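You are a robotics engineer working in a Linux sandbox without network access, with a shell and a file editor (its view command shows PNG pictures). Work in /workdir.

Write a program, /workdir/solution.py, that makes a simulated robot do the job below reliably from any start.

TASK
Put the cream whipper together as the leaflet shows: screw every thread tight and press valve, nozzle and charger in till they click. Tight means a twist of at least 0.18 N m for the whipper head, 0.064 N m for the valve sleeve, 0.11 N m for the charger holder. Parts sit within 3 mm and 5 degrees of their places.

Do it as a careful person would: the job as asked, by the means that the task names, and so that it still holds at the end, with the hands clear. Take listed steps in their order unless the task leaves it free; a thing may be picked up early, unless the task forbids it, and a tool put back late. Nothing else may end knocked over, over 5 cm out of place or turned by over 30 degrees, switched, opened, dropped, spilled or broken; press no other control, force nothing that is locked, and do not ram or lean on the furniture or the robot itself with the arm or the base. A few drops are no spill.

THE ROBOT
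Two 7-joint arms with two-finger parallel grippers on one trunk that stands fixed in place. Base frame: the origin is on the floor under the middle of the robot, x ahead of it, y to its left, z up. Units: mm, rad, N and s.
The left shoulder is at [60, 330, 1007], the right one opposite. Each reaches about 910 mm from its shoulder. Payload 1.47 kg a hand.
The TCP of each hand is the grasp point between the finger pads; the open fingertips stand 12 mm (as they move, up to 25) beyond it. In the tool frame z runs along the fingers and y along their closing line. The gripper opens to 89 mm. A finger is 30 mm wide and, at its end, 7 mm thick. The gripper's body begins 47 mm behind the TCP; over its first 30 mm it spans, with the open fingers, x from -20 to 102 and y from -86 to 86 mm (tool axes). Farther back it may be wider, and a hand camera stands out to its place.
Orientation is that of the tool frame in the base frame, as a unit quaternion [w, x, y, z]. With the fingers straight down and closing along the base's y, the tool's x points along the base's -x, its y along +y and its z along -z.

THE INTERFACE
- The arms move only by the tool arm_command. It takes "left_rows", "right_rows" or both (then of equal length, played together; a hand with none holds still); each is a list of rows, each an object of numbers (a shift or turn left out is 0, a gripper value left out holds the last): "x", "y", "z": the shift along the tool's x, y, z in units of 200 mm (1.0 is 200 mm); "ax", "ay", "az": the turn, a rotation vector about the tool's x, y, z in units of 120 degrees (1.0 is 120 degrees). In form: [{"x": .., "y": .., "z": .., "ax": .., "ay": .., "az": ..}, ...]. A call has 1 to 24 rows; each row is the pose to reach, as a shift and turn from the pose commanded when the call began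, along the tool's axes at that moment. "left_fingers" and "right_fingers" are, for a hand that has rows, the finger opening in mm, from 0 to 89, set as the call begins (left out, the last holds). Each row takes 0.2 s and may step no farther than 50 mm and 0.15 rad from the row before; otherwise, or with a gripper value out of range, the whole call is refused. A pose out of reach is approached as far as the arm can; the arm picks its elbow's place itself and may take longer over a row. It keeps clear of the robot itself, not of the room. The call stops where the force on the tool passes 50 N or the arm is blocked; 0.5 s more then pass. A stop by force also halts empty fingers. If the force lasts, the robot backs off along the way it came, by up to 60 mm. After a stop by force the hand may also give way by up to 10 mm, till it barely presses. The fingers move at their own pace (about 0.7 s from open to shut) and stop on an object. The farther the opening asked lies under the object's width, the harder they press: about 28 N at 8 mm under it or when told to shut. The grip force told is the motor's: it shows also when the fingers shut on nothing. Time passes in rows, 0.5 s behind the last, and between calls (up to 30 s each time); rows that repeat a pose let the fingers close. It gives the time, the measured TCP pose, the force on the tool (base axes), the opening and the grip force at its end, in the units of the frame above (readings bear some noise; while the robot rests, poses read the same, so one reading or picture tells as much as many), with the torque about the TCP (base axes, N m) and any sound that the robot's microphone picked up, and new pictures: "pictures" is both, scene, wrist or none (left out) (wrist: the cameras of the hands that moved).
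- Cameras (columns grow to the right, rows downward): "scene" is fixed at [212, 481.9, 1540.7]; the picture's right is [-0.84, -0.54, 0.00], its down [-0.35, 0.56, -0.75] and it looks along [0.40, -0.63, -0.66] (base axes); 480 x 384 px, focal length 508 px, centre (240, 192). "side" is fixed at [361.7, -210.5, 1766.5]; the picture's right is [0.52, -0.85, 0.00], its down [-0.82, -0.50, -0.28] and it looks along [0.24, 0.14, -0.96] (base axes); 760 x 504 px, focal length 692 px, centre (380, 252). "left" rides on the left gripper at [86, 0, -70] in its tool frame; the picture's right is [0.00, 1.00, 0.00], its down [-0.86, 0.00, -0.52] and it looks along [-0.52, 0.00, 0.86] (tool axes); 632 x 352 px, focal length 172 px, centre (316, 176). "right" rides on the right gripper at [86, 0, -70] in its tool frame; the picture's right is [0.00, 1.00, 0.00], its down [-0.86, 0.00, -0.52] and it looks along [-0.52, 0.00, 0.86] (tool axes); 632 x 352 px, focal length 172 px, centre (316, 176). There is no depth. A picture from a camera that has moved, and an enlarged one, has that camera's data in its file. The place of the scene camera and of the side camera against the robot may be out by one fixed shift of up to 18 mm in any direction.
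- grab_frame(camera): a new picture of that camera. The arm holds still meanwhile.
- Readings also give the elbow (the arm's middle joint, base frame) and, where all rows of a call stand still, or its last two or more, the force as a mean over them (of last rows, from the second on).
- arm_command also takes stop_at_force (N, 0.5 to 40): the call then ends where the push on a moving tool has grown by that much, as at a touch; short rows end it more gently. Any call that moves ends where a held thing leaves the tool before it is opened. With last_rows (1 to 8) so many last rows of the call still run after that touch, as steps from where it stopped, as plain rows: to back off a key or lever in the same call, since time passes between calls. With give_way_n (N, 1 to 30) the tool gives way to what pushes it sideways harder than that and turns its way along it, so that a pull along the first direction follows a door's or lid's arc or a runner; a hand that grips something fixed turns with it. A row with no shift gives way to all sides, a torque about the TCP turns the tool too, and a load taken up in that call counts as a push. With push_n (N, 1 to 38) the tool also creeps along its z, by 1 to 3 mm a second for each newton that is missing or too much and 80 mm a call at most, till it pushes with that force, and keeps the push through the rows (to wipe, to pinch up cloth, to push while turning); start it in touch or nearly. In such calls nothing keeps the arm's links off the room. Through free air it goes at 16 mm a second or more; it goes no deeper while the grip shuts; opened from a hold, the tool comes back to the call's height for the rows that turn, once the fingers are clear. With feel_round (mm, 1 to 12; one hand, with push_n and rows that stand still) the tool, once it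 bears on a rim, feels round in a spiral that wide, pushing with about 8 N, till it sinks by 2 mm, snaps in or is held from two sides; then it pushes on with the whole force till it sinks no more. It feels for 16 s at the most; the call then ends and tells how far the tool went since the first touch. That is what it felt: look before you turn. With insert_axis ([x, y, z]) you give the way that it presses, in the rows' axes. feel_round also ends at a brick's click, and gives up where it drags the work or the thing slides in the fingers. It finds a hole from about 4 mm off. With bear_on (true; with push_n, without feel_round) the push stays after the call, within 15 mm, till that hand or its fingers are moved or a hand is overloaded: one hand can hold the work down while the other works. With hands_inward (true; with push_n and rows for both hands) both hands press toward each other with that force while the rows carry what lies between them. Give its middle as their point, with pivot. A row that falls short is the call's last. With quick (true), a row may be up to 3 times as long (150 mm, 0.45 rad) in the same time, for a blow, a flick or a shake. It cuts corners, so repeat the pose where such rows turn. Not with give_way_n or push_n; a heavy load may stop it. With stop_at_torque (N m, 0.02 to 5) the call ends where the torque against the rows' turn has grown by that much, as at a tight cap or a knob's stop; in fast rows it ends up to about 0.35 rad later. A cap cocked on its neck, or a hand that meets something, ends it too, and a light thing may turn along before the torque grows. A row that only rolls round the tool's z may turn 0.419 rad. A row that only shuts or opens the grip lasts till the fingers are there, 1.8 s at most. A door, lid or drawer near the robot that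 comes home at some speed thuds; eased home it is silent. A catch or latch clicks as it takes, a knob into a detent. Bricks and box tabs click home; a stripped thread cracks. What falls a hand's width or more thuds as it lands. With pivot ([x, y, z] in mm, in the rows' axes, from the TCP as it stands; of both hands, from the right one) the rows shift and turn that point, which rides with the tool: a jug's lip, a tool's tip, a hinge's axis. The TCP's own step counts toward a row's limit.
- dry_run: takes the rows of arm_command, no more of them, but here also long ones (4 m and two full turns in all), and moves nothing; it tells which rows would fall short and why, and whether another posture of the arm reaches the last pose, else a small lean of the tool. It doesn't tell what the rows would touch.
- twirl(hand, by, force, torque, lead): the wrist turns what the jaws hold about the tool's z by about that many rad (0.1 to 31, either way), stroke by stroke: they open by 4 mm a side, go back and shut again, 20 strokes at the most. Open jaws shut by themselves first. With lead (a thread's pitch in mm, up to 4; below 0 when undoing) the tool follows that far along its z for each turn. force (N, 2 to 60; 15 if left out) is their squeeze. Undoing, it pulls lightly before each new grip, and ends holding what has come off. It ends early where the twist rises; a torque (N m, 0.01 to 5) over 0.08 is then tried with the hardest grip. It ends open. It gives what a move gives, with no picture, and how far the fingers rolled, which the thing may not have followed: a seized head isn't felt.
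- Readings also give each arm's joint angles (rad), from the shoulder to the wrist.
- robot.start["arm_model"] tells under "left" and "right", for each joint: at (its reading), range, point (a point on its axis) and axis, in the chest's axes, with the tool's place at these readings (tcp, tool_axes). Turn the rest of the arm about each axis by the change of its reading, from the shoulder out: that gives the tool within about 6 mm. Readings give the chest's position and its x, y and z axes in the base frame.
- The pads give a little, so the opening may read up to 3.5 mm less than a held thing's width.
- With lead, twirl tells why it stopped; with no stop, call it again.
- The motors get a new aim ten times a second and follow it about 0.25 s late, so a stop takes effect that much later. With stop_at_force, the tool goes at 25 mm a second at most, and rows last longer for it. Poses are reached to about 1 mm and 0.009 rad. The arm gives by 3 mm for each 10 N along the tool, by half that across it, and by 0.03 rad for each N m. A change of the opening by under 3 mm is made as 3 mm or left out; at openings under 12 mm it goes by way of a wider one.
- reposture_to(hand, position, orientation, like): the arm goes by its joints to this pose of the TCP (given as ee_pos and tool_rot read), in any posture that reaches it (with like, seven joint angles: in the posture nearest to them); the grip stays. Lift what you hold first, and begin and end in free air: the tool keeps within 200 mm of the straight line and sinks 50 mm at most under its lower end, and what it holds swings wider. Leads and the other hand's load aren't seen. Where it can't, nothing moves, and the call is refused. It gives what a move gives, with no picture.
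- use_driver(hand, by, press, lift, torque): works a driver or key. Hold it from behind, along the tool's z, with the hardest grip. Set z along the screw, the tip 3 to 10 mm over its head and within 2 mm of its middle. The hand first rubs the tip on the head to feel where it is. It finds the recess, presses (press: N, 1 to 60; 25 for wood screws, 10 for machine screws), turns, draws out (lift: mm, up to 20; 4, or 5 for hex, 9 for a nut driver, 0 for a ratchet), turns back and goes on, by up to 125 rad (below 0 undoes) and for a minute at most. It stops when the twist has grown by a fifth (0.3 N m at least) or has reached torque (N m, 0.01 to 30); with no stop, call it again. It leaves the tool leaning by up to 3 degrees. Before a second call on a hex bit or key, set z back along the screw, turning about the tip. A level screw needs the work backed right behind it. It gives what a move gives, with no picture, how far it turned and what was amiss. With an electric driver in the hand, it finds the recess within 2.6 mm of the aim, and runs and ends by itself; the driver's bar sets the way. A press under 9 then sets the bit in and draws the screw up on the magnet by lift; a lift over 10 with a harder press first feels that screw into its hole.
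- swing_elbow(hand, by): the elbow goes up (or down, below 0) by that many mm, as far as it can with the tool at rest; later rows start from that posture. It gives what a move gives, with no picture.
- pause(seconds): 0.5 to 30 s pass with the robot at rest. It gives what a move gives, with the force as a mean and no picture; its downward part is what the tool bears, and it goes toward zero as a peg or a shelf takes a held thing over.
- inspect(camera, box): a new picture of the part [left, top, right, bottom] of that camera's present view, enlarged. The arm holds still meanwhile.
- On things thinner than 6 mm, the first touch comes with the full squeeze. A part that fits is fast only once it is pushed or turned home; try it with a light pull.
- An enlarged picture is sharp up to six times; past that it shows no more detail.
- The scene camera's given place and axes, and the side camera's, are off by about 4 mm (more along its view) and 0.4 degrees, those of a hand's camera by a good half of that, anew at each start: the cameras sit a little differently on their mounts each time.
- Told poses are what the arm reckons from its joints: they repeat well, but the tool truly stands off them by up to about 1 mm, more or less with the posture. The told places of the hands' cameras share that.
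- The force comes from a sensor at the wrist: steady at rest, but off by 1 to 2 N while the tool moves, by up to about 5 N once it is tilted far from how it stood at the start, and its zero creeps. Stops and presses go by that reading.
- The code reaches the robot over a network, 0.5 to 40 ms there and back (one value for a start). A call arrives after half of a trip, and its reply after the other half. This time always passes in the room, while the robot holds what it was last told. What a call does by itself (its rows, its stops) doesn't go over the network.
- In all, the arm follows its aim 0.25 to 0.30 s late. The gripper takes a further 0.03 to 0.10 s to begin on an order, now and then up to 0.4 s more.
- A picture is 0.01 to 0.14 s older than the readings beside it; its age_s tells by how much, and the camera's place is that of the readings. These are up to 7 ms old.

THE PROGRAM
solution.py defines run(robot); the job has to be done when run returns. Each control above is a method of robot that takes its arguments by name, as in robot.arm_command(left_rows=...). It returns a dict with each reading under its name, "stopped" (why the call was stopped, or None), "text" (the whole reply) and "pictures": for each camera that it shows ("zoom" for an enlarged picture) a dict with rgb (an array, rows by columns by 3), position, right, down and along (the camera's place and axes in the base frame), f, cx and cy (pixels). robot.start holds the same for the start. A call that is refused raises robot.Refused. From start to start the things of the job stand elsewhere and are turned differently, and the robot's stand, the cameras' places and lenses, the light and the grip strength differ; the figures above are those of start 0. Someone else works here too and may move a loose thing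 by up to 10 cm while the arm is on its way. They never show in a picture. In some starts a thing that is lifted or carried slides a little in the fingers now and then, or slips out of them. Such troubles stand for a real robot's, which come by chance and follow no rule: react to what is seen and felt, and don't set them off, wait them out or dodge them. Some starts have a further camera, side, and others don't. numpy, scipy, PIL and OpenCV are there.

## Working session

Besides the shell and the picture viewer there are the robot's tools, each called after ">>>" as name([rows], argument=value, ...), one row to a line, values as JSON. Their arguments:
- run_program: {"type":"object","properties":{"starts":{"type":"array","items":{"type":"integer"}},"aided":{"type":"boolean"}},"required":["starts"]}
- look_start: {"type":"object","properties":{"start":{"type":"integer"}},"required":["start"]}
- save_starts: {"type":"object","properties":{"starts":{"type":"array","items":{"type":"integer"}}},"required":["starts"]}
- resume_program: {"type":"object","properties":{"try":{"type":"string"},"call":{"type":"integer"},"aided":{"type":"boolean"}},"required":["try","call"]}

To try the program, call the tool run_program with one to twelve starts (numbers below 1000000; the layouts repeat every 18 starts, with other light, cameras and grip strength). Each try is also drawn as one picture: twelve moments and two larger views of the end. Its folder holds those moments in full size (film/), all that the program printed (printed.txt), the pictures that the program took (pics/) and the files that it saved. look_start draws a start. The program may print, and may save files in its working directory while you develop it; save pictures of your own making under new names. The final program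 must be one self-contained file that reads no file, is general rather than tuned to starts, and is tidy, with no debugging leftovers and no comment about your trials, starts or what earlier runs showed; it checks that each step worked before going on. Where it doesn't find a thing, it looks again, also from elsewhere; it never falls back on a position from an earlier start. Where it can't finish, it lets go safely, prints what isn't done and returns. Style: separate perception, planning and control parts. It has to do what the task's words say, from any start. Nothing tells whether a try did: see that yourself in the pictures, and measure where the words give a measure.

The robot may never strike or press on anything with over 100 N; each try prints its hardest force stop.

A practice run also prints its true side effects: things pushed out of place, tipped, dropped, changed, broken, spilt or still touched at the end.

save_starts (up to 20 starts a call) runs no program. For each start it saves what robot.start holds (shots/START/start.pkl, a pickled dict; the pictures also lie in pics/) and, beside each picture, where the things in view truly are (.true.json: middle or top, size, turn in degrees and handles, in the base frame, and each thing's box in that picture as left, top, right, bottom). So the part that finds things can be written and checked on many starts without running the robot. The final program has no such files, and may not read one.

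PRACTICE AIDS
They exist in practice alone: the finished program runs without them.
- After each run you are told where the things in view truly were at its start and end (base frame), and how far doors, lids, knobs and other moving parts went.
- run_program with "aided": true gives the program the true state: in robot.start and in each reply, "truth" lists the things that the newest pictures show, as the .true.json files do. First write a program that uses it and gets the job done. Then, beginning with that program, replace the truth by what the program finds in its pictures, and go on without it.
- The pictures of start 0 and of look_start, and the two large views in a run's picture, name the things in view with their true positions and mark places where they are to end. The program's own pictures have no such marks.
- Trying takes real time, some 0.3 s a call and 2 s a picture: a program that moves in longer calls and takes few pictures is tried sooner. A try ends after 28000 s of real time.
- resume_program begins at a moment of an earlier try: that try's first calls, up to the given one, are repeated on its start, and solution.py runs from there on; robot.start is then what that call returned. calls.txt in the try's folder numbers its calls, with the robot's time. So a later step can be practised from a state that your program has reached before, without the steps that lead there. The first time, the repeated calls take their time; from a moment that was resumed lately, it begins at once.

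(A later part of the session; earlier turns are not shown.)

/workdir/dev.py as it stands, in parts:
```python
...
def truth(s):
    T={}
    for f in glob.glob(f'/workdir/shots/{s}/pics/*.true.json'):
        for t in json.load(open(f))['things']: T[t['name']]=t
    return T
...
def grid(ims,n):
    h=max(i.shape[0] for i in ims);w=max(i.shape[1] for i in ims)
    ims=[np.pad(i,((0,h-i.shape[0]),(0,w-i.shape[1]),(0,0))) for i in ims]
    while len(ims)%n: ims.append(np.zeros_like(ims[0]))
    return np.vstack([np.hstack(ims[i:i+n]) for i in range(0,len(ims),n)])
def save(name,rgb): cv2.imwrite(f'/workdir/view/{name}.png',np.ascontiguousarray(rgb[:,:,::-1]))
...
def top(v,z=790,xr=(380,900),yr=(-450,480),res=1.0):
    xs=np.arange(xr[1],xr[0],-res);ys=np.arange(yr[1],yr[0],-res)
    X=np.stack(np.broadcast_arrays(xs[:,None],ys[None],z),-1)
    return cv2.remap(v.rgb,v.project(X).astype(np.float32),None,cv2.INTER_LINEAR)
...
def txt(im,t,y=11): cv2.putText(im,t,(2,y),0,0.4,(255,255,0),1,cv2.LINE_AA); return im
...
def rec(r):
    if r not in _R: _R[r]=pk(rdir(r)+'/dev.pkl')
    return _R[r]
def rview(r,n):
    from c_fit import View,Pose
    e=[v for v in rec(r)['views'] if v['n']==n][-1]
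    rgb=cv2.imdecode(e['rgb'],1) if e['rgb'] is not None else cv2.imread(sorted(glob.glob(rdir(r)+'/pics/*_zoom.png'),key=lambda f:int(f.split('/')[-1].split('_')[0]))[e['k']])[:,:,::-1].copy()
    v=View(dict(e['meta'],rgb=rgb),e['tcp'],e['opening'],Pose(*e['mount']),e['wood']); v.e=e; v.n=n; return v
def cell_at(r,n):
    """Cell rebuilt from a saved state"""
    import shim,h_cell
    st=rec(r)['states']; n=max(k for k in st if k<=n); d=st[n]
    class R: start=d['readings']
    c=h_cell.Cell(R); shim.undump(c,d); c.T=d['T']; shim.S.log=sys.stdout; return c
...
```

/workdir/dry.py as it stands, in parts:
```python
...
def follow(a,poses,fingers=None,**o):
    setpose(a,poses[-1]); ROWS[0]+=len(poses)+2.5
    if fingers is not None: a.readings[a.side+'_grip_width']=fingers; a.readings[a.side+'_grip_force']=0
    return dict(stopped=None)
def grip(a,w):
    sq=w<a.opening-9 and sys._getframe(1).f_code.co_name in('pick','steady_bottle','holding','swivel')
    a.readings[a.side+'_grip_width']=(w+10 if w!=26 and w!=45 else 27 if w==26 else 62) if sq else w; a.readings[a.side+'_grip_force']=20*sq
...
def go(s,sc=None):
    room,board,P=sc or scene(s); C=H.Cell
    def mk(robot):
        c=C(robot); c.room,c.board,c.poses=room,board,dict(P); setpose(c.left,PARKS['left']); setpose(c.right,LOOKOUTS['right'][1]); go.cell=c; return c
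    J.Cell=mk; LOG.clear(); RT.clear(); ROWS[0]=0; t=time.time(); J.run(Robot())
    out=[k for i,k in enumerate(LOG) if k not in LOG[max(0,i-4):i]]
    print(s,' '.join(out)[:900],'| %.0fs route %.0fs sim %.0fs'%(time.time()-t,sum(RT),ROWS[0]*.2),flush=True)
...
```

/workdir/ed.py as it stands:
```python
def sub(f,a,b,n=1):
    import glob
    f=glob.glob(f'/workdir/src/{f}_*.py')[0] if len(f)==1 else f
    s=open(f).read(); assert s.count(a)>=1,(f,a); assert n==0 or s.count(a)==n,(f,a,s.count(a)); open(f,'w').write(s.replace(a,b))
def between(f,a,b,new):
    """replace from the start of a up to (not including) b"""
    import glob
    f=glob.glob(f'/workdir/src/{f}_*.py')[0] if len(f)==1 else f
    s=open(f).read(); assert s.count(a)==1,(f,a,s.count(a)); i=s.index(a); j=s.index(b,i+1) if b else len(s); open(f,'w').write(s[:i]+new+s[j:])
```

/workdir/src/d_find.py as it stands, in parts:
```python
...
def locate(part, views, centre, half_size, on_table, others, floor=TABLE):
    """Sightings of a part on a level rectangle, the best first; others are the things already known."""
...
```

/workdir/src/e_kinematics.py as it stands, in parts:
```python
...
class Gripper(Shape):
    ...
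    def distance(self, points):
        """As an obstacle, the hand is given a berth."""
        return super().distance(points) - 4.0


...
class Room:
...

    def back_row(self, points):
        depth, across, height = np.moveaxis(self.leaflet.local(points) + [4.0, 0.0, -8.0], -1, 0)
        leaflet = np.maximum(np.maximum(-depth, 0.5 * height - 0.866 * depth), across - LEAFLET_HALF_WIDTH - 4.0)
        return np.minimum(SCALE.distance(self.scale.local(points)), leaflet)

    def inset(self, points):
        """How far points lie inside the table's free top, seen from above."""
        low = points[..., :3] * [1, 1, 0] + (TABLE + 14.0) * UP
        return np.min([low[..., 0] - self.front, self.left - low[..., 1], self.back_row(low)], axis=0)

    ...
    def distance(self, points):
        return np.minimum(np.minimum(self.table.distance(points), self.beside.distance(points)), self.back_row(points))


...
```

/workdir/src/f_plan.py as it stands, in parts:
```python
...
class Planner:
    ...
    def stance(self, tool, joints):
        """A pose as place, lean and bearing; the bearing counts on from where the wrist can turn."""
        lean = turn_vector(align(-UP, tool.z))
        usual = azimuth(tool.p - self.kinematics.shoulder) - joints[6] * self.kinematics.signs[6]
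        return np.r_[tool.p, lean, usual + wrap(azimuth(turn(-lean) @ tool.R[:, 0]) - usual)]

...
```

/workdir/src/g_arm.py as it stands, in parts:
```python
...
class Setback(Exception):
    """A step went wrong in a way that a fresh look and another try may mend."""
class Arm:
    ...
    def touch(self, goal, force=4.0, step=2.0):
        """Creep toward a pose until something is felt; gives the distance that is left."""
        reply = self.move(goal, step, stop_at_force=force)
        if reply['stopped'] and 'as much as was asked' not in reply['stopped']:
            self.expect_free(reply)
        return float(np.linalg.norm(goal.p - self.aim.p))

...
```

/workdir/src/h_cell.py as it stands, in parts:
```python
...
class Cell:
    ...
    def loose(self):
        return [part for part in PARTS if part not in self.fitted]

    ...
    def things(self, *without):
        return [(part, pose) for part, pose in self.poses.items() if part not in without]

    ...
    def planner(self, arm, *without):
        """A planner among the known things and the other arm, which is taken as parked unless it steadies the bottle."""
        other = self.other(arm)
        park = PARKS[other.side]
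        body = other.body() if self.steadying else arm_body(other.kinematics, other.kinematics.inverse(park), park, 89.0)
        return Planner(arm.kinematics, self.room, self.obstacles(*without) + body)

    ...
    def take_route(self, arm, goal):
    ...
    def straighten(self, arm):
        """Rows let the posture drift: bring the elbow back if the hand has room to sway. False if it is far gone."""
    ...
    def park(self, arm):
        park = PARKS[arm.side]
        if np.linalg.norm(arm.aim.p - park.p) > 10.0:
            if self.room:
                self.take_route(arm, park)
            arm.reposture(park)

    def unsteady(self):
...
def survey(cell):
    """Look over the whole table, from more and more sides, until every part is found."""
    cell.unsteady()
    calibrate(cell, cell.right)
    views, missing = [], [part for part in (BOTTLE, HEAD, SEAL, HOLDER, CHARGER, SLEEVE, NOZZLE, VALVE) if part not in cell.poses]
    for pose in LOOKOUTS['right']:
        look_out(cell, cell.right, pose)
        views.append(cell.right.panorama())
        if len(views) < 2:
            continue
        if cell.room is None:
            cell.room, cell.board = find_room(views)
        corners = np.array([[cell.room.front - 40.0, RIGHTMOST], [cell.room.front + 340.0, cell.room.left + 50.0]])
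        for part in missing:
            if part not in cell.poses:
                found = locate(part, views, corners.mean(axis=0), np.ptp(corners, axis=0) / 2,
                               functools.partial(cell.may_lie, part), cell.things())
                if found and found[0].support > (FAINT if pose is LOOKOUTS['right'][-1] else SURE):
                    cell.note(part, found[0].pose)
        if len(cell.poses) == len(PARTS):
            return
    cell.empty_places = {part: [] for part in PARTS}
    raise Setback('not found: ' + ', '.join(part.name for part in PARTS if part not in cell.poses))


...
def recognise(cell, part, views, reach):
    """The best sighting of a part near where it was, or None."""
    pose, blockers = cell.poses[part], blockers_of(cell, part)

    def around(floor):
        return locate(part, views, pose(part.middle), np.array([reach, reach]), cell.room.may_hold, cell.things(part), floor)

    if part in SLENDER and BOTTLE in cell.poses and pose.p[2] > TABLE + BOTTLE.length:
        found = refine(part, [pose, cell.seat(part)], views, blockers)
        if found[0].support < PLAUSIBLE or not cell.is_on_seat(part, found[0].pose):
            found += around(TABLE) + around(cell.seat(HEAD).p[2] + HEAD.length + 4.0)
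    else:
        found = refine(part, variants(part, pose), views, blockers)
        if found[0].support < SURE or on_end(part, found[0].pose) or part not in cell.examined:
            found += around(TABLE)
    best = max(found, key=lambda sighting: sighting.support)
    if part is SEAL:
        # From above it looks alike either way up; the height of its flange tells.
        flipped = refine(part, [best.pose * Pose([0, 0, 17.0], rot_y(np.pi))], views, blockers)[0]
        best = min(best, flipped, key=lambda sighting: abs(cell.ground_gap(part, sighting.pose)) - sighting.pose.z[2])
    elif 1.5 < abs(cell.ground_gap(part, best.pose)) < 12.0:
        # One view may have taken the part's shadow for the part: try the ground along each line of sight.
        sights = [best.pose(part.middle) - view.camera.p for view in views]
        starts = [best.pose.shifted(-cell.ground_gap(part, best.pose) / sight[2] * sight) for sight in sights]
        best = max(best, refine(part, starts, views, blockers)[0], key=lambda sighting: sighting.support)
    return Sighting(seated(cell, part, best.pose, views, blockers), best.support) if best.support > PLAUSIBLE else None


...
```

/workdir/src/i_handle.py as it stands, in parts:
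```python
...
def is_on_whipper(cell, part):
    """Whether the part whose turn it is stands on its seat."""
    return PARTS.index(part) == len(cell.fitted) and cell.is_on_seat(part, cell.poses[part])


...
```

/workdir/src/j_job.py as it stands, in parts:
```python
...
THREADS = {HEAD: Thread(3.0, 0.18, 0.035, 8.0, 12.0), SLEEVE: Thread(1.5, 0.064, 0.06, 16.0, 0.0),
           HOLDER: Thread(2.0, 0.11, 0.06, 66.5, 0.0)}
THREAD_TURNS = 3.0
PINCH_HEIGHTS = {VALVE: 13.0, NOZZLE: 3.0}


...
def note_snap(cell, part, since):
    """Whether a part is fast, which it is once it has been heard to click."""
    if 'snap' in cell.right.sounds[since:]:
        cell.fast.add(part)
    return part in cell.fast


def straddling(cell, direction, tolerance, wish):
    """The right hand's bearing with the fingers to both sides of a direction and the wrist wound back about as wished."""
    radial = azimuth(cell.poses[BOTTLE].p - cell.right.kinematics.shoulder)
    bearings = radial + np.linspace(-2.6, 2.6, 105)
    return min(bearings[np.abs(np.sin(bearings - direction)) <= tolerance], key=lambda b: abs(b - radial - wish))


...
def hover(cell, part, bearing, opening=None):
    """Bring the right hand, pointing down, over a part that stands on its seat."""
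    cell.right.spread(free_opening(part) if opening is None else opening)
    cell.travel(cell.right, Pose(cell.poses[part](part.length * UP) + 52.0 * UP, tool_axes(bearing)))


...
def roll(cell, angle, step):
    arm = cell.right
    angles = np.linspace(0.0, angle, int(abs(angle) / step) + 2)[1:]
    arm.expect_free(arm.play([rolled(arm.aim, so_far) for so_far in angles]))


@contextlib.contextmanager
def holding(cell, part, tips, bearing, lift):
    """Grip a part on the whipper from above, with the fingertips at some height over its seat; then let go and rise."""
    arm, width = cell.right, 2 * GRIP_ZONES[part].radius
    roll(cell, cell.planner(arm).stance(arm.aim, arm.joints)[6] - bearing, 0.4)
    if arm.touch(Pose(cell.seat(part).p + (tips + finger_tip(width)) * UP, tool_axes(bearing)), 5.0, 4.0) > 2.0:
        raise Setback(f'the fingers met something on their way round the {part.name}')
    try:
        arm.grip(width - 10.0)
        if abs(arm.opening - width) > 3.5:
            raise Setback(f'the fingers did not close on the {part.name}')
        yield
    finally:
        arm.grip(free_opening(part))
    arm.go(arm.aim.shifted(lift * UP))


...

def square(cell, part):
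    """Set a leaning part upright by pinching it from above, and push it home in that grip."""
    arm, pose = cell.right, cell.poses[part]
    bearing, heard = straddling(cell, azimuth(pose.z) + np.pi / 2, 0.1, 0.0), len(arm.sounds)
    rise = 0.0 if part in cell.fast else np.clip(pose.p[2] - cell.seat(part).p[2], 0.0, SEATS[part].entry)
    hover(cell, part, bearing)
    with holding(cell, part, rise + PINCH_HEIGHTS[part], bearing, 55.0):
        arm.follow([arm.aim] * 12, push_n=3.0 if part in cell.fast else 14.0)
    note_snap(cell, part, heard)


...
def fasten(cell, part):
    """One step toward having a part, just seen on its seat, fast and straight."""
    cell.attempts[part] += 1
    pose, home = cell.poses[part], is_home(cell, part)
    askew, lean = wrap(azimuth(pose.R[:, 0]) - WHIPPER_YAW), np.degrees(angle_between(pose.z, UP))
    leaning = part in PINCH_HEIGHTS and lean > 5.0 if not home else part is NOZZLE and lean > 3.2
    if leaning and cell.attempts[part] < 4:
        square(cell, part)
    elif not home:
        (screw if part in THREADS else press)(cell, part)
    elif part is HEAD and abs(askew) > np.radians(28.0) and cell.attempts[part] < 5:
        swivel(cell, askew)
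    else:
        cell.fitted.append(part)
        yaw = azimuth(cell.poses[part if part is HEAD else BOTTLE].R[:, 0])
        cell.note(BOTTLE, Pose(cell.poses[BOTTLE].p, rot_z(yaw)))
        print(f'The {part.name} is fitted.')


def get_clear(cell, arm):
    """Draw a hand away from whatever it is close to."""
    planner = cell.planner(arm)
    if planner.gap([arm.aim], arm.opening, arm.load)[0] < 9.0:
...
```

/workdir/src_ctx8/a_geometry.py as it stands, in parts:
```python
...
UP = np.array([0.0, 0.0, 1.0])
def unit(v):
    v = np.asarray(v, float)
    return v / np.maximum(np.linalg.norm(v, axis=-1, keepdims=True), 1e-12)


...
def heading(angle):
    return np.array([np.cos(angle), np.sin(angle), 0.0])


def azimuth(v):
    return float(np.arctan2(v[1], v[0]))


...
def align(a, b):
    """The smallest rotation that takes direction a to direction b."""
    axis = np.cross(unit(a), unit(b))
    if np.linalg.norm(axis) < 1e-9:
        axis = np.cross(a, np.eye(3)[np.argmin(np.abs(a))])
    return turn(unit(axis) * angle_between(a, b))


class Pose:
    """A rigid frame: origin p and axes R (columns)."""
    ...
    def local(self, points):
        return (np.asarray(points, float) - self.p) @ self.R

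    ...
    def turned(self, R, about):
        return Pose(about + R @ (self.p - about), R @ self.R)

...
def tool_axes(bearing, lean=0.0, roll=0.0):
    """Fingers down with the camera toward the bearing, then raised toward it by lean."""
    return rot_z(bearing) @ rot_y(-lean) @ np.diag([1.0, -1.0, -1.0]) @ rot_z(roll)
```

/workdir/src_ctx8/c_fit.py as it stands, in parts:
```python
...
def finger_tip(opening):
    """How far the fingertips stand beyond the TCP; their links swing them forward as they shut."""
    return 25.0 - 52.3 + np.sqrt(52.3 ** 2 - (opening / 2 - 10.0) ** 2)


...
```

```bash
cd /workdir && python - <<'E'
from ed import *
sub('h','''                self.take_route(arm, park)
''','''                self.take_route(arm, park)
                self.straighten(arm)
''')
E
grep -m1 " room" runs/045_start66/log.txt; sed -n 66,95p dev.py; cat sv.py; ls runs/045_start66 runs/045_start66/film
```

```text
   12 #27   room 497.5 375.5 [890.1 267.4 780. ] [800.5 -69.4 780. ] [640.8 186.7 780. ]
    return im
def txt(im,t,y=11): cv2.putText(im,t,(2,y),0,0.4,(255,255,0),1,cv2.LINE_AA); return im
def over(s,D=None):
    from a_geometry import Pose
    D=D or data(s); M=pk('/workdir/mounts.pkl')
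    return [mosaic(D,h,Pose(*M[s,h])) for h in('left','right')],D['truth']
def rdir(r): return glob.glob(f'/workdir/runs/{int(r):03d}_start*')[0] if str(r).isdigit() else f'/workdir/runs/{r}'
_R={}
def rec(r):
    if r not in _R: _R[r]=pk(rdir(r)+'/dev.pkl')
    return _R[r]
def rview(r,n):
    from c_fit import View,Pose
    e=[v for v in rec(r)['views'] if v['n']==n][-1]
    rgb=cv2.imdecode(e['rgb'],1) if e['rgb'] is not None else cv2.imread(sorted(glob.glob(rdir(r)+'/pics/*_zoom.png'),key=lambda f:int(f.split('/')[-1].split('_')[0]))[e['k']])[:,:,::-1].copy()
    v=View(dict(e['meta'],rgb=rgb),e['tcp'],e['opening'],Pose(*e['mount']),e['wood']); v.e=e; v.n=n; return v
def cell_at(r,n):
    """Cell rebuilt from a saved state"""
    import shim,h_cell
    st=rec(r)['states']; n=max(k for k in st if k<=n); d=st[n]
    class R: start=d['readings']
    c=h_cell.Cell(R); shim.undump(c,d); c.T=d['T']; shim.S.log=sys.stdout; return c
def film(r,ks,n=3,f=0.5):
    fs=sorted(glob.glob(rdir(r)+'/film/*.png')); save('a',grid([cv2.resize(cv2.imread(fs[k])[:,:,::-1],None,fx=f,fy=f,interpolation=cv2.INTER_AREA) for k in ks],n))
"""survey eval: python sv.py parts runs..."""
import sys,time,glob
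from dev import *
from h_cell import *
import shim
names=sys.argv[1].split(',')
for r in sys.argv[2:]:
  for d in sorted(glob.glob(f'/workdir/runs/{int(r):03d}_start*'),key=lambda d:int(d.split('start')[-1])):
    r=d.split('/')[-1]; R=rec(r)
    ns=[v['n'] for v in R['views'] if v['rgb'] is not None][:2]; V=[rview(r,n) for n in ns]
    st=R['states'][min(k for k in R['states'] if k>0)]; c=cell_at(r,min(k for k in R['states'] if k>0)); T=V[1].e['truth']; out=[]
    centre=np.array([c.room.front+150,c.room.left-400]); known=[]
    for part in (BOTTLE, HEAD, SEAL, HOLDER, CHARGER, SLEEVE, NOZZLE, VALVE):
        if part.name in names or names==['all']:
            t=time.time(); f=locate(part,V,centre,np.array([190.,450.]),c.room.may_hold,known)
            E=[np.linalg.norm(shim.centre(part,s.pose)-T[part.name]['centre']) for s in f]
            other=max([s.support for s,e in zip(f,E) if e>25],default=0)
            out.append('%s e%.0f s%.2f/%.2f'%(part.name[:3],E[0],f[0].support,other) if f else part.name+' NONE')
            if f: known.append((part,f[0].pose))
        elif part is BOTTLE: known.append((part,c.poses[part]))
    print(r,' '.join(out),flush=True)
runs/045_start66:
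calls.txt
dev.pkl
film
film.png
log.txt
pics
printed.txt
solution.py
trace.txt

runs/045_start66/film:
00_0s.png
01_56s.png
02_101s.png
03_148s.png
04_211s.png
05_334s.png
06_470s.png
07_720s.png
08_843s.png
09_990s.png
10_1223s.png
11_1357s.png
```

```bash
cd /workdir && cat src/d_find.py
```

```text
from c_fit import *
# ---8<---
# ============================================================================ perception: finding things

Sighting = namedtuple('Sighting', 'pose support')
Mark = namedtuple('Mark', 'colour height middle_height masks')
TURNS = np.linspace(0, 2 * np.pi, 24, endpoint=False)

# The support that a part in plain view gets; shiny and black parts show their edges less well.
USUAL_SUPPORT = {BOTTLE: 0.62, SEAL: 0.95, HEAD: 0.78, VALVE: 0.93, SLEEVE: 0.7, NOZZLE: 0.9, CHARGER: 0.83, HOLDER: 0.73}
SURE, PLAUSIBLE, FAINT = 0.75, 0.52, 0.38


def finger_outline(view, side):
    """The tip, the inner edge and the outer edge of one open finger."""
    edges = [((15, 3, -1.6), (15, 6, -1.6), (0, 0, 1), 0.5), ((11, 0.4, -1), (-11, 0.4, -1), (0, -1, 0), 2.0),
             ((15, 7.5, -2), (15, 7.5, -18), (0, 1, 0), 2.0)]
    root, mirror = np.array([0, view.opening / 2, finger_tip(view.opening)]), np.array([1, side, 1])
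    rows = np.vstack([segment((root + a) * mirror, (root + b) * mirror, out * mirror, spacing, False)
                      for a, b, out, spacing in edges])
    points, tangents = view.tool(rows[:, :3]), rows[:, 3:6] @ view.tool.R.T
    normal = unit(np.cross(tangents, points - view.camera.p))
    normal *= np.sign(np.sum(normal @ view.tool.R * rows[:, 6:9], axis=1))[:, None]
    return Outline(points, tangents, normal, rows[:, 9] > 0, np.full(len(rows), COLOURS.index('black')))


def calibrate_mount(views):
    """The camera's true place on the hand, from a picture of each finger, and how well the fingers show."""
    mount = CAMERA_MOUNT
    outlines = [finger_outline(view, side) for view, side in zip(views, (1, -1))]
    for reach in (7.0, 4.0, 2.0, 1.0):
        motion = settle(outlines, views, views[0].camera.p, reach, spread(10.0, 1e-5), np.zeros(6))
        mount = mount.shifted(-motion[:3] @ views[0].tool.R)
        for view in views:
            view.camera = view.tool * mount
    marks = [edge_strengths(view, outline, np.linspace(-0.2, 0.2, 3)).max(axis=1) > 0.3
             for view, outline in zip(views, outlines)]
    return mount, float(np.mean(marks))


def level_map(views, grid, measure):
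    """A measure of the tones at grid points, averaged over the views that see them."""
    seen = [view.sees(grid) for view in views]
    total = sum(measure(view.tone_at(grid)) * mask for view, mask in zip(views, seen))
    return (total / np.maximum(sum(seen), 1)).astype(np.float32)


def saturation(tone):
    return tone[..., 0] + tone[..., 1]


def find_table(views):
    """Where the table's top begins (x) and where it ends on the left (y)."""
    def border(profiles):
        step = ndimage.convolve1d(profiles, [1.0] * 4 + [0.0] + [-1.0] * 4, axis=0, mode='nearest')
        return int(np.percentile(step, 35, axis=1).argmax())
    grid = level_grid((460.0, -120.0), (150.0, 240.0), 1.5, TABLE)
    front = grid[border(level_map(views, grid, saturation)), 0, 0]
    grid = level_grid((front + 130.0, 280.0), (120.0, 200.0), 1.5, TABLE)[:, ::-1]
    return front, grid[0, border(level_map(views, grid, saturation).T), 1]


def find_grey_edge(views, centre, half_size, length):
    """The frame at the middle of a straight stretch along which the wood gives way to something grey behind it."""
    best, spacing = [], 2.0
    for yaw in np.radians(np.arange(-8.0, 8.5, 1.0)):
        grid = Pose(np.r_[centre, 0.0], rot_z(yaw))(level_grid((0.0, 0.0), half_size, spacing, TABLE + 3.0))
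        grey = ramp(-level_map(views, grid, saturation), 0.05, 0.3)
        step = ndimage.convolve1d(grey, [1.0] * 5 + [0.0] + [-1.0] * 5, axis=0, mode='nearest')
        score = ndimage.uniform_filter1d(step, int(length / spacing), axis=1, mode='constant')
        place = grid[np.unravel_index(score.argmax(), score.shape)]
        best.append((score.max(), Pose(place - 3.0 * UP, rot_z(yaw))))
    return max(best, key=lambda entry: entry[0])[1]


def fit_level(shape, pose, views, reaches, blockers=()):
    """Refine the pose of a thing that stands flat on the table."""
    return fit(shape, pose, views, reaches, spread((reaches[0], reaches[0], 0.05), (1e-4, 1e-4, 0.01 * reaches[0])),
               blockers, 3.0)


def find_back_row(views, front, left):
    """The poses of the scale and of the leaflet's lower edge, which stands to its right."""
    leaflet = find_grey_edge(views, (front + 300.0, left - 450.0), (90.0, 320.0), 2 * LEAFLET_HALF_WIDTH)
    leaflet = fit_level(LEAFLET, leaflet * LEAFLET_SLOPE, views, (20.0, 10.0, 4.0)) * LEAFLET_SLOPE.inverse()
    end = leaflet.p[1] + LEAFLET_HALF_WIDTH
    scale = find_grey_edge(views, (front + 300.0, (left + end) / 2), (90.0, max(left - end, 40.0) / 2), 150.0)
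    return fit_level(SCALE, scale * Pose([104.0, 0, 0]), views, (16.0, 8.0, 4.0)), leaflet


def find_board(views, centre, half_size):
    """The parts board, by its four straight sides."""
    best, spacing = [], 2.0
    half = BOARD.solids[0].half[:2]
    for yaw in np.radians(np.arange(-12.0, 13.0, 2.0)):
        frame = Pose(np.r_[centre[:2], 0.0], rot_z(yaw))
        grid = frame(level_grid((0.0, 0.0), half_size + half, spacing, TABLE + 10.0))
        bright, score = level_map(views, grid, lambda tone: tone[..., 2]), 1.0
        for axis in (0, 1):
            edge = ndimage.maximum_filter1d(np.minimum(np.abs(np.gradient(bright, axis=axis)), 0.06), 2, axis)
            side = ndimage.uniform_filter1d(edge, int(2 * half[1 - axis] / spacing), 1 - axis)
            for sign in (1, -1):
                score = score * np.roll(side, sign * int(round(half[axis] / spacing)), axis)
        rim = (half / spacing).astype(int)
        inner = score[rim[0]:-rim[0], rim[1]:-rim[1]]
        place = grid[tuple(np.unravel_index(inner.argmax(), inner.shape) + rim)]
        best.append((inner.max(), Pose(place - 10.0 * UP, frame.R)))
    return fit_level(BOARD, max(best, key=lambda entry: entry[0])[1], views, (6.0, 3.0, 2.0))


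def peaks(score, count, radius):
    """The highest separate peaks of a map."""
    top = (score == ndimage.maximum_filter(score, 2 * radius + 1)) & (score > 0.1)
    return np.argwhere(top)[np.argsort(-score[top])[:count]]


def match(image, inside):
    """How well a colour map is filled inside a mask and empty just around it."""
    around = ndimage.binary_dilation(inside, iterations=4) & ~ndimage.binary_dilation(inside)
    return cv2.filter2D(image, -1, (inside / inside.sum() - 0.8 * around / around.sum()).astype(np.float32),
                        borderType=cv2.BORDER_CONSTANT)


def marks_of(part, patch, upset):
    """What shows of a part from straight above, for each way in which it usually rests, or rests when upset."""
    body, marker = part.solids[0], part.solids[-1 if part is BOTTLE else 0]
    lying = Mark(part.colour, part.radius, part.radius,
                 [(R, body.distance(patch @ R + part.middle) < 0) for R in (align(UP, heading(yaw)) for yaw in TURNS)])
    standing = Mark(marker.colour, part.length, part.length / 2,
                    [(np.eye(3), marker.distance(patch + (marker.heights[-1] - 0.01) * UP) < 0)])
    if part is HEAD:
        bosses = Shape('bosses', *part.solids[1:3])
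        upright = Mark('gold', 36.0, 14.0, [(R, bosses.distance(patch @ R + 36.0 * UP) < 0) for R in map(rot_z, TURNS[:12])])
        return [lying, Mark('steel', 40.0, 26.0, [(rot_y(np.pi), standing.masks[0][1])])] if upset else [upright]
    if upset:
        return [lying] if part is BOTTLE else []
    return [standing, lying] if part in SLENDER else [standing]


def guesses(part, views, centre, half_size, floor, allowed, upset):
    """Rough poses of a part from its colour, seen as if from straight above."""
    spacing, found = 1.5, []
    patch = level_grid((0.0, 0.0), 2 * [spacing * np.ceil(max(part.length / 2, part.radius) / spacing + 6)], spacing, 0.0)
    for mark in marks_of(part, patch, upset):
        grid = level_grid(centre[:2], half_size, spacing, floor + (0.0 if part is BOTTLE else 4.0) + mark.height)
        image = level_map(views, grid, lambda tone: likeness(tone)[..., COLOURS.index(mark.colour)])
        scores = np.array([match(image, inside) for _, inside in mark.masks])
        for row, column in peaks(scores.max(axis=0) * allowed(grid), 3, 8):
            R = mark.masks[scores[:, row, column].argmax()][0]
            middle = grid[row, column] + (mark.middle_height - mark.height) * UP
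            found.append((scores[:, row, column].max(), Pose(middle - R @ part.middle, R)))
    return [pose for score, pose in found if score > 0.55 * max(score for score, _ in found)]


def on_end(part, pose):
    return part in SLENDER and abs(pose.z[2]) > 0.7


def overturned(part, pose):
    return part not in SLENDER and pose.z[2] < 0.5


def levelled(part, pose):
    """A pose with its tilt set to the one at which the part rests on a level top, if that is close to it."""
    rises = np.array([1.0, -1.0, 0.0] + [-0.158] * (part is NOZZLE))
    rise = rises[np.abs(np.arcsin(rises) - np.arcsin(np.clip(pose.z[2], -1, 1))).argmin()]
    level = pose.turned(align(pose.z, rise * UP + np.sqrt(1 - rise ** 2) * heading(azimuth(pose.z))), pose(part.middle))
    return level if np.abs(level(part.skin) - pose(part.skin))[:, 2].max() < 2.4 else pose


def variants(part, pose):
    """Poses that look much like a pose, to be told apart by fitting each."""
    middle, lying = pose(part.middle), abs(pose.z[2]) < 0.7
    poses = [pose]
    if lying or part in SLENDER:
        poses.append(pose.turned(turn(np.pi * (UP if lying else heading(0.0))), middle))
    if part is HEAD:
        poses = [pose * Pose([0, 0, 0], rot_z(yaw)) for pose in poses for yaw in TURNS[::2]]
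    elif part is SEAL:
        poses += [pose.turned(turn(0.45 * heading(yaw)), middle) for yaw in TURNS[::6]]
    elif part in SLENDER and lying:
        poses += variants(part, Pose(middle - part.radius * UP))
    return poses


def wrong_way_round(pose, views):
    """From 0 to 1: how much the holder's ends speak against a pose. Its mouth is dark, its top is not."""
    doubts = [0.0]
    for view, (height, sign) in itertools.product(views, ((0.0, -1.0), (HOLDER.length, 1.0))):
        eye = pose.local(view.camera.p) - height * UP
        if sign * unit(eye)[2] > 0.28 and view.sees(pose(height * UP)):
            face = np.vstack([radius * circle(radius, 2.0) for radius in (3.0, 6.0)])
            wall = [HOLDER.radius * heading(azimuth(eye) + angle) - sign * depth * UP
                    for angle in np.linspace(-0.9, 0.9, 7) for depth in (8.0, 12.0, 16.0, 20.0)]
            face, wall = (view.tone_at(pose(np.add(points, height * UP)))[:, 2] for points in (face, wall))
            doubts.append(ramp(sign * (np.percentile(wall, 15) - np.percentile(face, 25) - 0.55), 0.0, 0.5))
    return max(doubts)


def credit(part, pose, views):
    """How likely a pose is: parts do not sink into the table and seldom stand on end on it."""
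    height = pose(part.skin)[:, 2].min() - TABLE
    doubt = 0.3 * ramp(-height, 3.5, 8.0) + 0.18 * (on_end(part, pose) and height < 50.0)
    return 1.0 - doubt - (0.3 * wrong_way_round(pose, views) if part is HOLDER else 0.0)


def refine(part, starts, views, blockers):
    """Fits of a part from several starting poses, the best first, with their support as a share of the usual."""
    upset = overturned(part, starts[0])
    slack = spread((10, 10, 0.05), 1e-4) if part is BOTTLE and not upset else spread(8.0, 0.3)
    rough = [fit(part, pose, views, (14.0, 9.0, 4.0) if upset else (7.0, 4.0), slack, blockers, 3.0) for pose in starts]
    rough.sort(key=lambda pose: -support(part, pose, views, blockers, 3.0))
    fine = [fit(part, pose, views, (4.0, 2.0, 1.5), slack, blockers) for pose in rough[:4]]
    rated = [Sighting(pose, credit(part, pose, views) * support(part, pose, views, blockers) / USUAL_SUPPORT[part])
             for pose in fine]
    return sorted(rated, key=lambda sighting: -sighting.support)


def locate(part, views, centre, half_size, on_table, others, floor=TABLE):
    """Sightings of a part on a level rectangle, the best first; others are the things already known."""
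    def vacant(points):
        apart = [shape.distance(pose.local(points)) > 0.6 * min(part.radius, part.length / 2) for shape, pose in others]
        return np.all([on_table(points)] + apart, axis=0)
    blockers = [(shape, pose) for shape, pose in others if shape.radius > 25.0]
    found = []
    for upset in (False, True):
        if not any(sighting.support > SURE for sighting in found):
            for guess in guesses(part, views, centre, half_size + upset * part.length / 2, floor, vacant, upset):
                found += [sighting for sighting in refine(part, variants(part, guess), views, blockers)
                          if vacant(sighting.pose(part.middle))]
    return sorted(found, key=lambda sighting: -sighting.support)


def find_in_hand(part, held, view):
    """A part's pose in the frame of the tool that holds it; it may have slid or swung between the pads."""
    tool, anchor = view.tool, held(part.middle)
    shape = Squashed(part, tool.R[:, 1], view.opening + 1.0) if part is SEAL else part
    firm, loose = (spread((4.0, 0.4, 2.0), (0.01, swing, 0.15 if part is HEAD else 0.01), tool.R) for swing in (0.01, 0.15))
    swung = [held.turned(rot_y(swing), anchor) for swing in np.linspace(-1.4, 1.4, 9)]
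    starts = [(held, firm, 1.0)] + [(held.shifted(slide), firm, 0.93) for slide in ([-7, 0, 0], [7, 0, 0], [0, 0, 5])]
    starts += [(pose.shifted([x, 0, z]), loose, 0.6 if x or z else 0.74)
               for pose, x, z in itertools.product(swung, (0, -8, 8), (0, -11, 11))]
    fits = [fit(shape, tool * start, [view], (4.0, 2.0, 1.0), slack) for start, slack, _ in starts]
    heights = np.linspace(0.0, part.length, 25)
    thick = heights[np.interp(heights, part.solids[0].heights, part.solids[0].radii) > min(view.opening / 2, part.radius) - 0.4]

    def is_pinched(pose):
        axis = tool.local(pose(thick[:, None] * UP))
        return np.any((np.abs(axis[:, 0]) < 17.0) & (axis[:, 2] < finger_tip(view.opening)))

    marks = [trust * is_pinched(pose) * support(shape, pose, [view]) for pose, (_, _, trust) in zip(fits, starts)]
    best = fits[int(np.argmax(marks))]
    # One picture says little of depth: a shift along the line of sight counts only as far as one across it bears it out.
    sight, shift = unit(tool(anchor) - view.camera.p), best(part.middle) - tool(anchor)
    limit = 0.3 + np.linalg.norm(np.cross(sight, shift))
    best = best.shifted((np.clip(shift @ sight, -limit, limit) - shift @ sight) * sight)
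    return Sighting(tool.inverse() * best, max(marks))
```

```bash
cd /workdir && python - <<'E'
from dev import *
from h_cell import *
r='045_start66'; R=rec(r)
ns=[v['n'] for v in R['views'] if v['rgb'] is not None and 675<v['n']<750]; print(ns)
ims=[]
for n in ns:
    v=rview(r,n); t=top(v,793,(700,950),(-520,-150),0.9); ims.append(txt(np.ascontiguousarray(t),str(n)))
save('a',grid(ims,3))
c=cell_at(r,675); print(c.room.leaflet.p,np.degrees(azimuth(c.room.leaflet.R[:,0])),c.room.inset(np.array([852.,-339,794])),c.T['holder'])
E
```

```text
[695, 708, 722, 734, 747]
[800.5 -69.4 780. ] 1.9387393093243583 -37.11939541963499 {'name': 'charger holder', 'centre': [852.0, -339.0, 794.0], 'size': [27.0, 27.0, 75.0], 'yaw': -11.0, 'tilt': 90, 'foot_top_z': [775.0, 812.0], 'n': 659}
```

View /workdir/view/a.png

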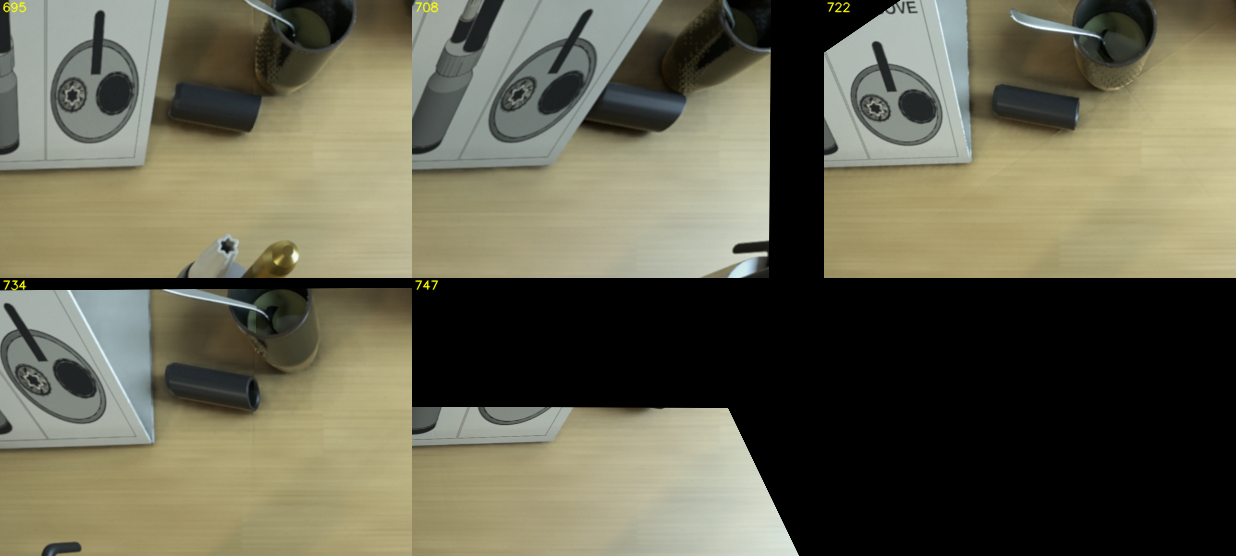

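```bash
cd /workdir && sed -n 1,8p dev.py; python - <<'E'
from dev import *
for s in range(18):
    T=truth(s); L=[t for k,t in T.items() if 'leaflet' in k][0]
    out=[]
    for k,t in T.items():
        if not any(w in k for w in('bottle','seal','head','valve','sleeve','nozzle','charger','holder','leaflet','board')):
            out.append('%s(%+d,%+d|%dx%dx%d)'%(k[:10],t['centre'][0]-L['centre'][0]+95,t['centre'][1]-L['centre'][1],*t['size']))
    print(s,L['centre'][:2],' '.join(out))
E
```

```text
import pickle,json,glob,numpy as np,cv2
def load(s): return pickle.load(open(f'/workdir/shots/{s}/start.pkl','rb'))
def truth(s):
    T={}
    for f in glob.glob(f'/workdir/shots/{s}/pics/*.true.json'):
        for t in json.load(open(f))['things']: T[t['name']]=t
    return T
def proj(p,X):Traceback (most recent call last):
  File "<stdin>", line 3, in <module>
IndexError: list index out of range
```

```bash
cd /workdir && python - <<'E'
from dev import *
for s in range(18):
    T=truth(s)
    out=[]
    for k,t in T.items():
        if not any(w in k for w in('bottle','seal','head','valve','sleeve','nozzle','charger','holder','board')):
            out.append('%s(%d,%d|%s)'%(k[:14],*t.get('centre',t.get('top',[0,0]))[:2],'x'.join('%d'%x for x in t.get('size',[]))))
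    print(s,' '.join(out))
E
```

```text
0 
1 
2 kitchen scale (704,65|) kitchen scale(790,120|170x220x18)
3 
4 
5 kitchen scale (704,115|)
6 
7 
8 freezer door(718,608|)
9 
10 
11 kitchen scale (754,215|)
12 
13 
14 
15 
16 
17 
```

```bash
cd /workdir && python - <<'E'
from dev import *
from h_cell import *
import glob
ims=[]
for d in sorted(glob.glob('runs/04[45]_start*'),key=lambda d:int(d.split('start')[-1]))[:18]:
    r=d.split('/')[-1]; R=rec(r)
    n=[v['n'] for v in R['views'] if v['rgb'] is not None][0]
    c=cell_at(r,min(k for k in R['states'] if k>0)); L=c.room.leaflet.p
    v=rview(r,n); t=np.ascontiguousarray(top(v,780,(L[0]-60,L[0]+220),(L[1]-640,L[1]-160),1.6))
    cv2.line(t,(0,int(220/1.6)),(t.shape[1],int(220/1.6)),(255,0,0),1)
    ims.append(txt(t,'%s x%d y%d'%(r[-2:],L[0],L[1])))
    dev_R=__import__('dev')._R; dev_R.clear()
save('a',grid(ims,5))
E
```

```text
(no output)
```

View /workdir/view/a.png

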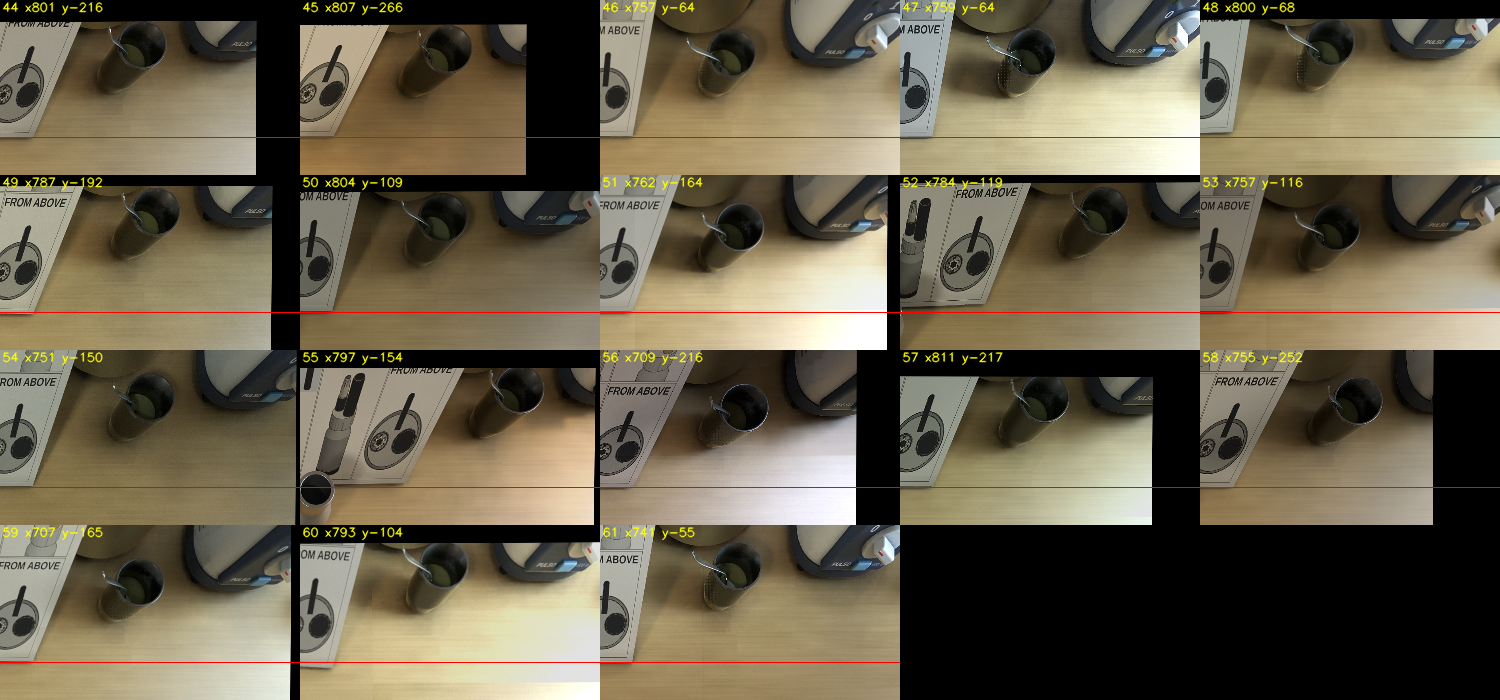

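```bash
cd /workdir && python - <<'E'
from ed import *
between('e','''    def back_row(self, points):''','''    def inset(self''','''    def back_row(self, points):
        """The distance from the scale, the sloping leaflet and what stands to its right, a little farther back."""
        depth, across, height = np.moveaxis(self.leaflet.local(points) + [4.0, 0.0, -8.0], -1, 0)
        wedge = np.maximum(np.maximum(-depth, 0.5 * height - 0.866 * depth), across - LEAFLET_HALF_WIDTH - 4.0)
        recess = np.minimum(62.0 - depth, -across - LEAFLET_HALF_WIDTH - 6.0)
        return np.minimum(SCALE.distance(self.scale.local(points)), np.maximum(wedge, recess))

''')
sub('h','[cell.room.front + 340.0, cell.room.left + 50.0]','[cell.room.front + 380.0, cell.room.left + 50.0]')
sub('h','''    def around(floor):
        return locate(part, views, pose(part.middle), np.array([reach, reach]), cell.room.may_hold, cell.things(part), floor)

''','''    def around(floor=TABLE, allowed=cell.room.may_hold):
        return locate(part, views, pose(part.middle), np.array([reach, reach]), allowed, cell.things(part), floor)

    def over_head(points):
        return np.linalg.norm((points - cell.seat(HEAD).p)[..., :2], axis=-1) < HEAD.radius + 12.0

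''')
sub('h','found += around(TABLE) + around(cell.seat(HEAD).p[2] + HEAD.length + 4.0)','found += around() + around(cell.seat(HEAD).p[2] + HEAD.length + 4.0, over_head)')
sub('h','found += around(TABLE)','found += around()')
sub('i','return PARTS.index(part) == len(cell.fitted) and','return part is cell.loose()[0] and')
sub('j','''PINCH_HEIGHTS = {VALVE: 13.0, NOZZLE: 3.0}
''','''# For the parts that click: the fingertips' height for a pinch from above, and the lean in degrees that calls for one.
Click = namedtuple('Click', 'tips lean')
CLICKS = {VALVE: Click(13.0, 5.0), NOZZLE: Click(3.0, 3.2), CHARGER: Click(40.0, 5.0)}
''')
between('j','''@contextlib.contextmanager
def holding''','''    try:
        arm.grip(width - 10.0)''','''@contextlib.contextmanager
def holding(cell, part, tips, bearing, lift, slant=UP):
    """Grip a part on the whipper from above, with the fingertips at some height over its seat; then let go and rise.

    Gives the tool's pose that would hold the part upright.
    """
    arm, width, seat = cell.right, 2 * GRIP_ZONES[part].radius, cell.seat(part).p
    upright = Pose(seat + (tips + finger_tip(width)) * UP, tool_axes(bearing))
    roll(cell, cell.planner(arm).stance(arm.aim, arm.joints)[6] - bearing, 0.4)
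    if arm.touch(upright.turned(align(UP, slant), seat), 5.0, 4.0) > 2.0:
        raise Setback(f'the fingers met something on their way round the {part.name}')
''')
sub('j','''        yield
''','''        yield upright
''')
between('j','def square(cell, part):','# ====','''def is_hemmed_in(cell, part):
    """Whether a part has a tall neighbour on the other boss."""
    return part is CHARGER or CHARGER in cell.fitted


def square(cell, part):
    """Set a leaning part upright by pinching it from above, and push it home in that grip."""
    arm, pose, heard = cell.right, cell.poses[part], len(cell.right.sounds)
    along = azimuth(cell.seat(part).R[:, 0]) if is_hemmed_in(cell, part) else azimuth(pose.z) + np.pi / 2
    bearing = straddling(cell, along, 0.1, 0.0)
    slant = unit(UP + pose.z @ heading(bearing) * heading(bearing))
    rise = 0.0 if part in cell.fast else np.clip(pose.p[2] - cell.seat(part).p[2], 0.0, SEATS[part].entry)
    hover(cell, part, bearing)
    with holding(cell, part, rise + CLICKS[part].tips, bearing, 55.0, slant) as upright:
        arm.go(upright, 2.0)
        arm.follow([arm.aim] * 12, push_n=13.0)
    note_snap(cell, part, heard)


''')
between('j','''    leaning = part in PINCH_HEIGHTS''','''    elif part is HEAD and abs(askew)''','''    leaning = part in CLICKS and lean > CLICKS[part].lean and not (home and part is VALVE)
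    if leaning and cell.attempts[part] < 4:
        square(cell, part)
    elif not home:
        (screw if part in THREADS else square if is_hemmed_in(cell, part) else press)(cell, part)
''')
sub('j','''        print(f'The {part.name} is fitted.')
''','''        print(f'The {part.name} is fitted.')
        if part is HOLDER:
            # The work beside the nozzle may have knocked it askew, so it is checked once more.
            cell.fitted.remove(NOZZLE)
            cell.attempts[NOZZLE] = 0
''')
E
grep -n "def align" -A8 src/a_geometry.py; python lg.py 45 58 440 470 | head; python lg.py 45 62 670 700; cat resume_solution.py; cat dry.py | head -40
```

```text
54:def align(a, b):
55-    """The smallest rotation that takes direction a to direction b."""
56-    axis = np.cross(unit(a), unit(b))
57-    if np.linalg.norm(axis) < 1e-9:
58-        axis = np.cross(a, np.eye(3)[np.argmin(np.abs(a))])
59-    return turn(unit(axis) * angle_between(a, b))
60-
61-
62-class Pose:
== 045_start58
447  see charger at [ 524.2 -383.2 965.2] tilt9 az-100 ERR[ 0.2 -0.2 -1.8] t8 s0.99 [444, 447]
447  whipper s0.67 head at [ 539.6 -369.9 920. ] tilt0 az-101 ERR[-0.4 0.1 0. ] t0 dyaw-1
447 >> The charger is fitted.
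454  see holder at [ 607.9 -258.4 793.4] tilt90 az0 ERR[-0.1 0.6 -0.6] t90 s0.98 [449, 451, 454]
454 PICK right holder cost0.0 open40 lean0
457  confirm holder at [ 607.9 -258.3 793.4] tilt90 az0 ERR[-0.1 0.7 -0.6] t90
461  holds w26.4 f24.5
464  whipper s0.11 head at [ 539.5 -369.9 920. ] tilt0 az-101 ERR[-0.5 -0.9 0. ] t0 dyaw0
465  inhand s0.62 holder at [ 509.7 -470.6 1050.1] tilt0 az79 ERR[-0.3 0.4 -0.9] t0 moved [ 0.1 -0.1 0.1] 0.1deg 465
== 045_start62
676  see holder at [ 626.6 -304.1 966. ] tilt1 az-57 ERR[0.6 0.9 0. ] t0 s1.03 [674, 676]
676  whipper s0.63 head at [ 637.1 -291.3 920. ] tilt0 az-101 ERR[0.1 0.7 0. ] t0 dyaw-3
676 >> The holder is fitted.
683 >> The whipper is together.
683 END real 1375s cpu 155s
import sys; sys.path.insert(0,"/workdir")
import shim
def run(robot):
    t=robot.start['t']
    R={688.5:('036_start14',436,4),0:None}
    import pickle
    for r,n,steps in (('036_start14',436,4),('036_start9',334,6)):
        d=pickle.load(open(f'/workdir/runs/{r}/dev.pkl','rb'))['states'][n]
        if abs(d['readings']['t']-t)<0.5: return shim.run(robot,(r,n),steps)
"""Kinematic dry run of the job logic with true poses (no physics, no pictures)."""
import sys,time
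from dev import *
import j_job as J, h_cell as H, i_handle as I, g_arm as G
from j_job import *
S=load(0)
def scene(s):
    sc=pk(f'view/scene{s}.pkl'); T=data(s)['truth']; P={}
    for p in PARTS:
        q=Pose(*sc['poses'][p.name]); t=T[p.name]; tilt=np.radians(t['tilt'])
        d=heading(azimuth(q.z)); R=align(q.z,UP*np.cos(tilt)+d*np.sin(tilt))@q.R
        if p is HEAD: R=align(UP,R[:,2])@rot_z(np.radians(t['yaw']))
        c=np.array(t['centre'],float); m=p.middle+([0,9,6] if p is HEAD else 0); q=Pose(c-R@m,R)
        if t['tilt'] in(0,90):
            low=q(p.skin)[:,2].min(); q=q.shifted(UP*((780 if low<785 else 790)-low))
        P[p]=q
    f,l=sc['front'],sc['left']; b=T['board']
    return Room(f,l,*[Pose(*q) for q in pk(f'view/back{s}.pkl')]),Pose(np.r_[b['centre'][:2],780],rot_z(np.radians(b['yaw']+90))),P
class Robot:
    class Refused(Exception): pass
    start=S
def setpose(a,p,q=None):
    a.aim=p; a.readings[a.side+'_ee_pos']=p.p; a.readings[a.side+'_tool_rot']=np.roll(Rotation.from_matrix(p.R).as_quat(),1)
    q=a.kinematics.inverse(p,0.,0.)
    if q is None: print('   NO IK',p.p)
    else: a.readings[a.side+'_joint angles']=q
ROWS=[0]
def follow(a,poses,fingers=None,**o):
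    setpose(a,poses[-1]); ROWS[0]+=len(poses)+2.5
    if fingers is not None: a.readings[a.side+'_grip_width']=fingers; a.readings[a.side+'_grip_force']=0
    return dict(stopped=None)
def grip(a,w):
    sq=w<a.opening-9 and sys._getframe(1).f_code.co_name in('pick','steady_bottle','holding','swivel')
    a.readings[a.side+'_grip_width']=(w+10 if w!=26 and w!=45 else 27 if w==26 else 62) if sq else w; a.readings[a.side+'_grip_force']=20*sq
G.Arm.follow=follow; G.Arm.reposture=setpose; G.Arm.grip=grip; G.Arm.look=lambda *a:None; G.Arm.calibrate=lambda a:True
def patch(n,f):
    for m in (H,I,J):
        if hasattr(m,n): setattr(m,n,f)
patch('recognise',lambda cell,part,views,reach:Sighting(cell.poses[part],1.)); patch('refit_surroundings',lambda *a:None); patch('confirm',lambda *a:None)
patch('sight_whipper',lambda *a,**k:1.); patch('sight_load',lambda a:None)
```

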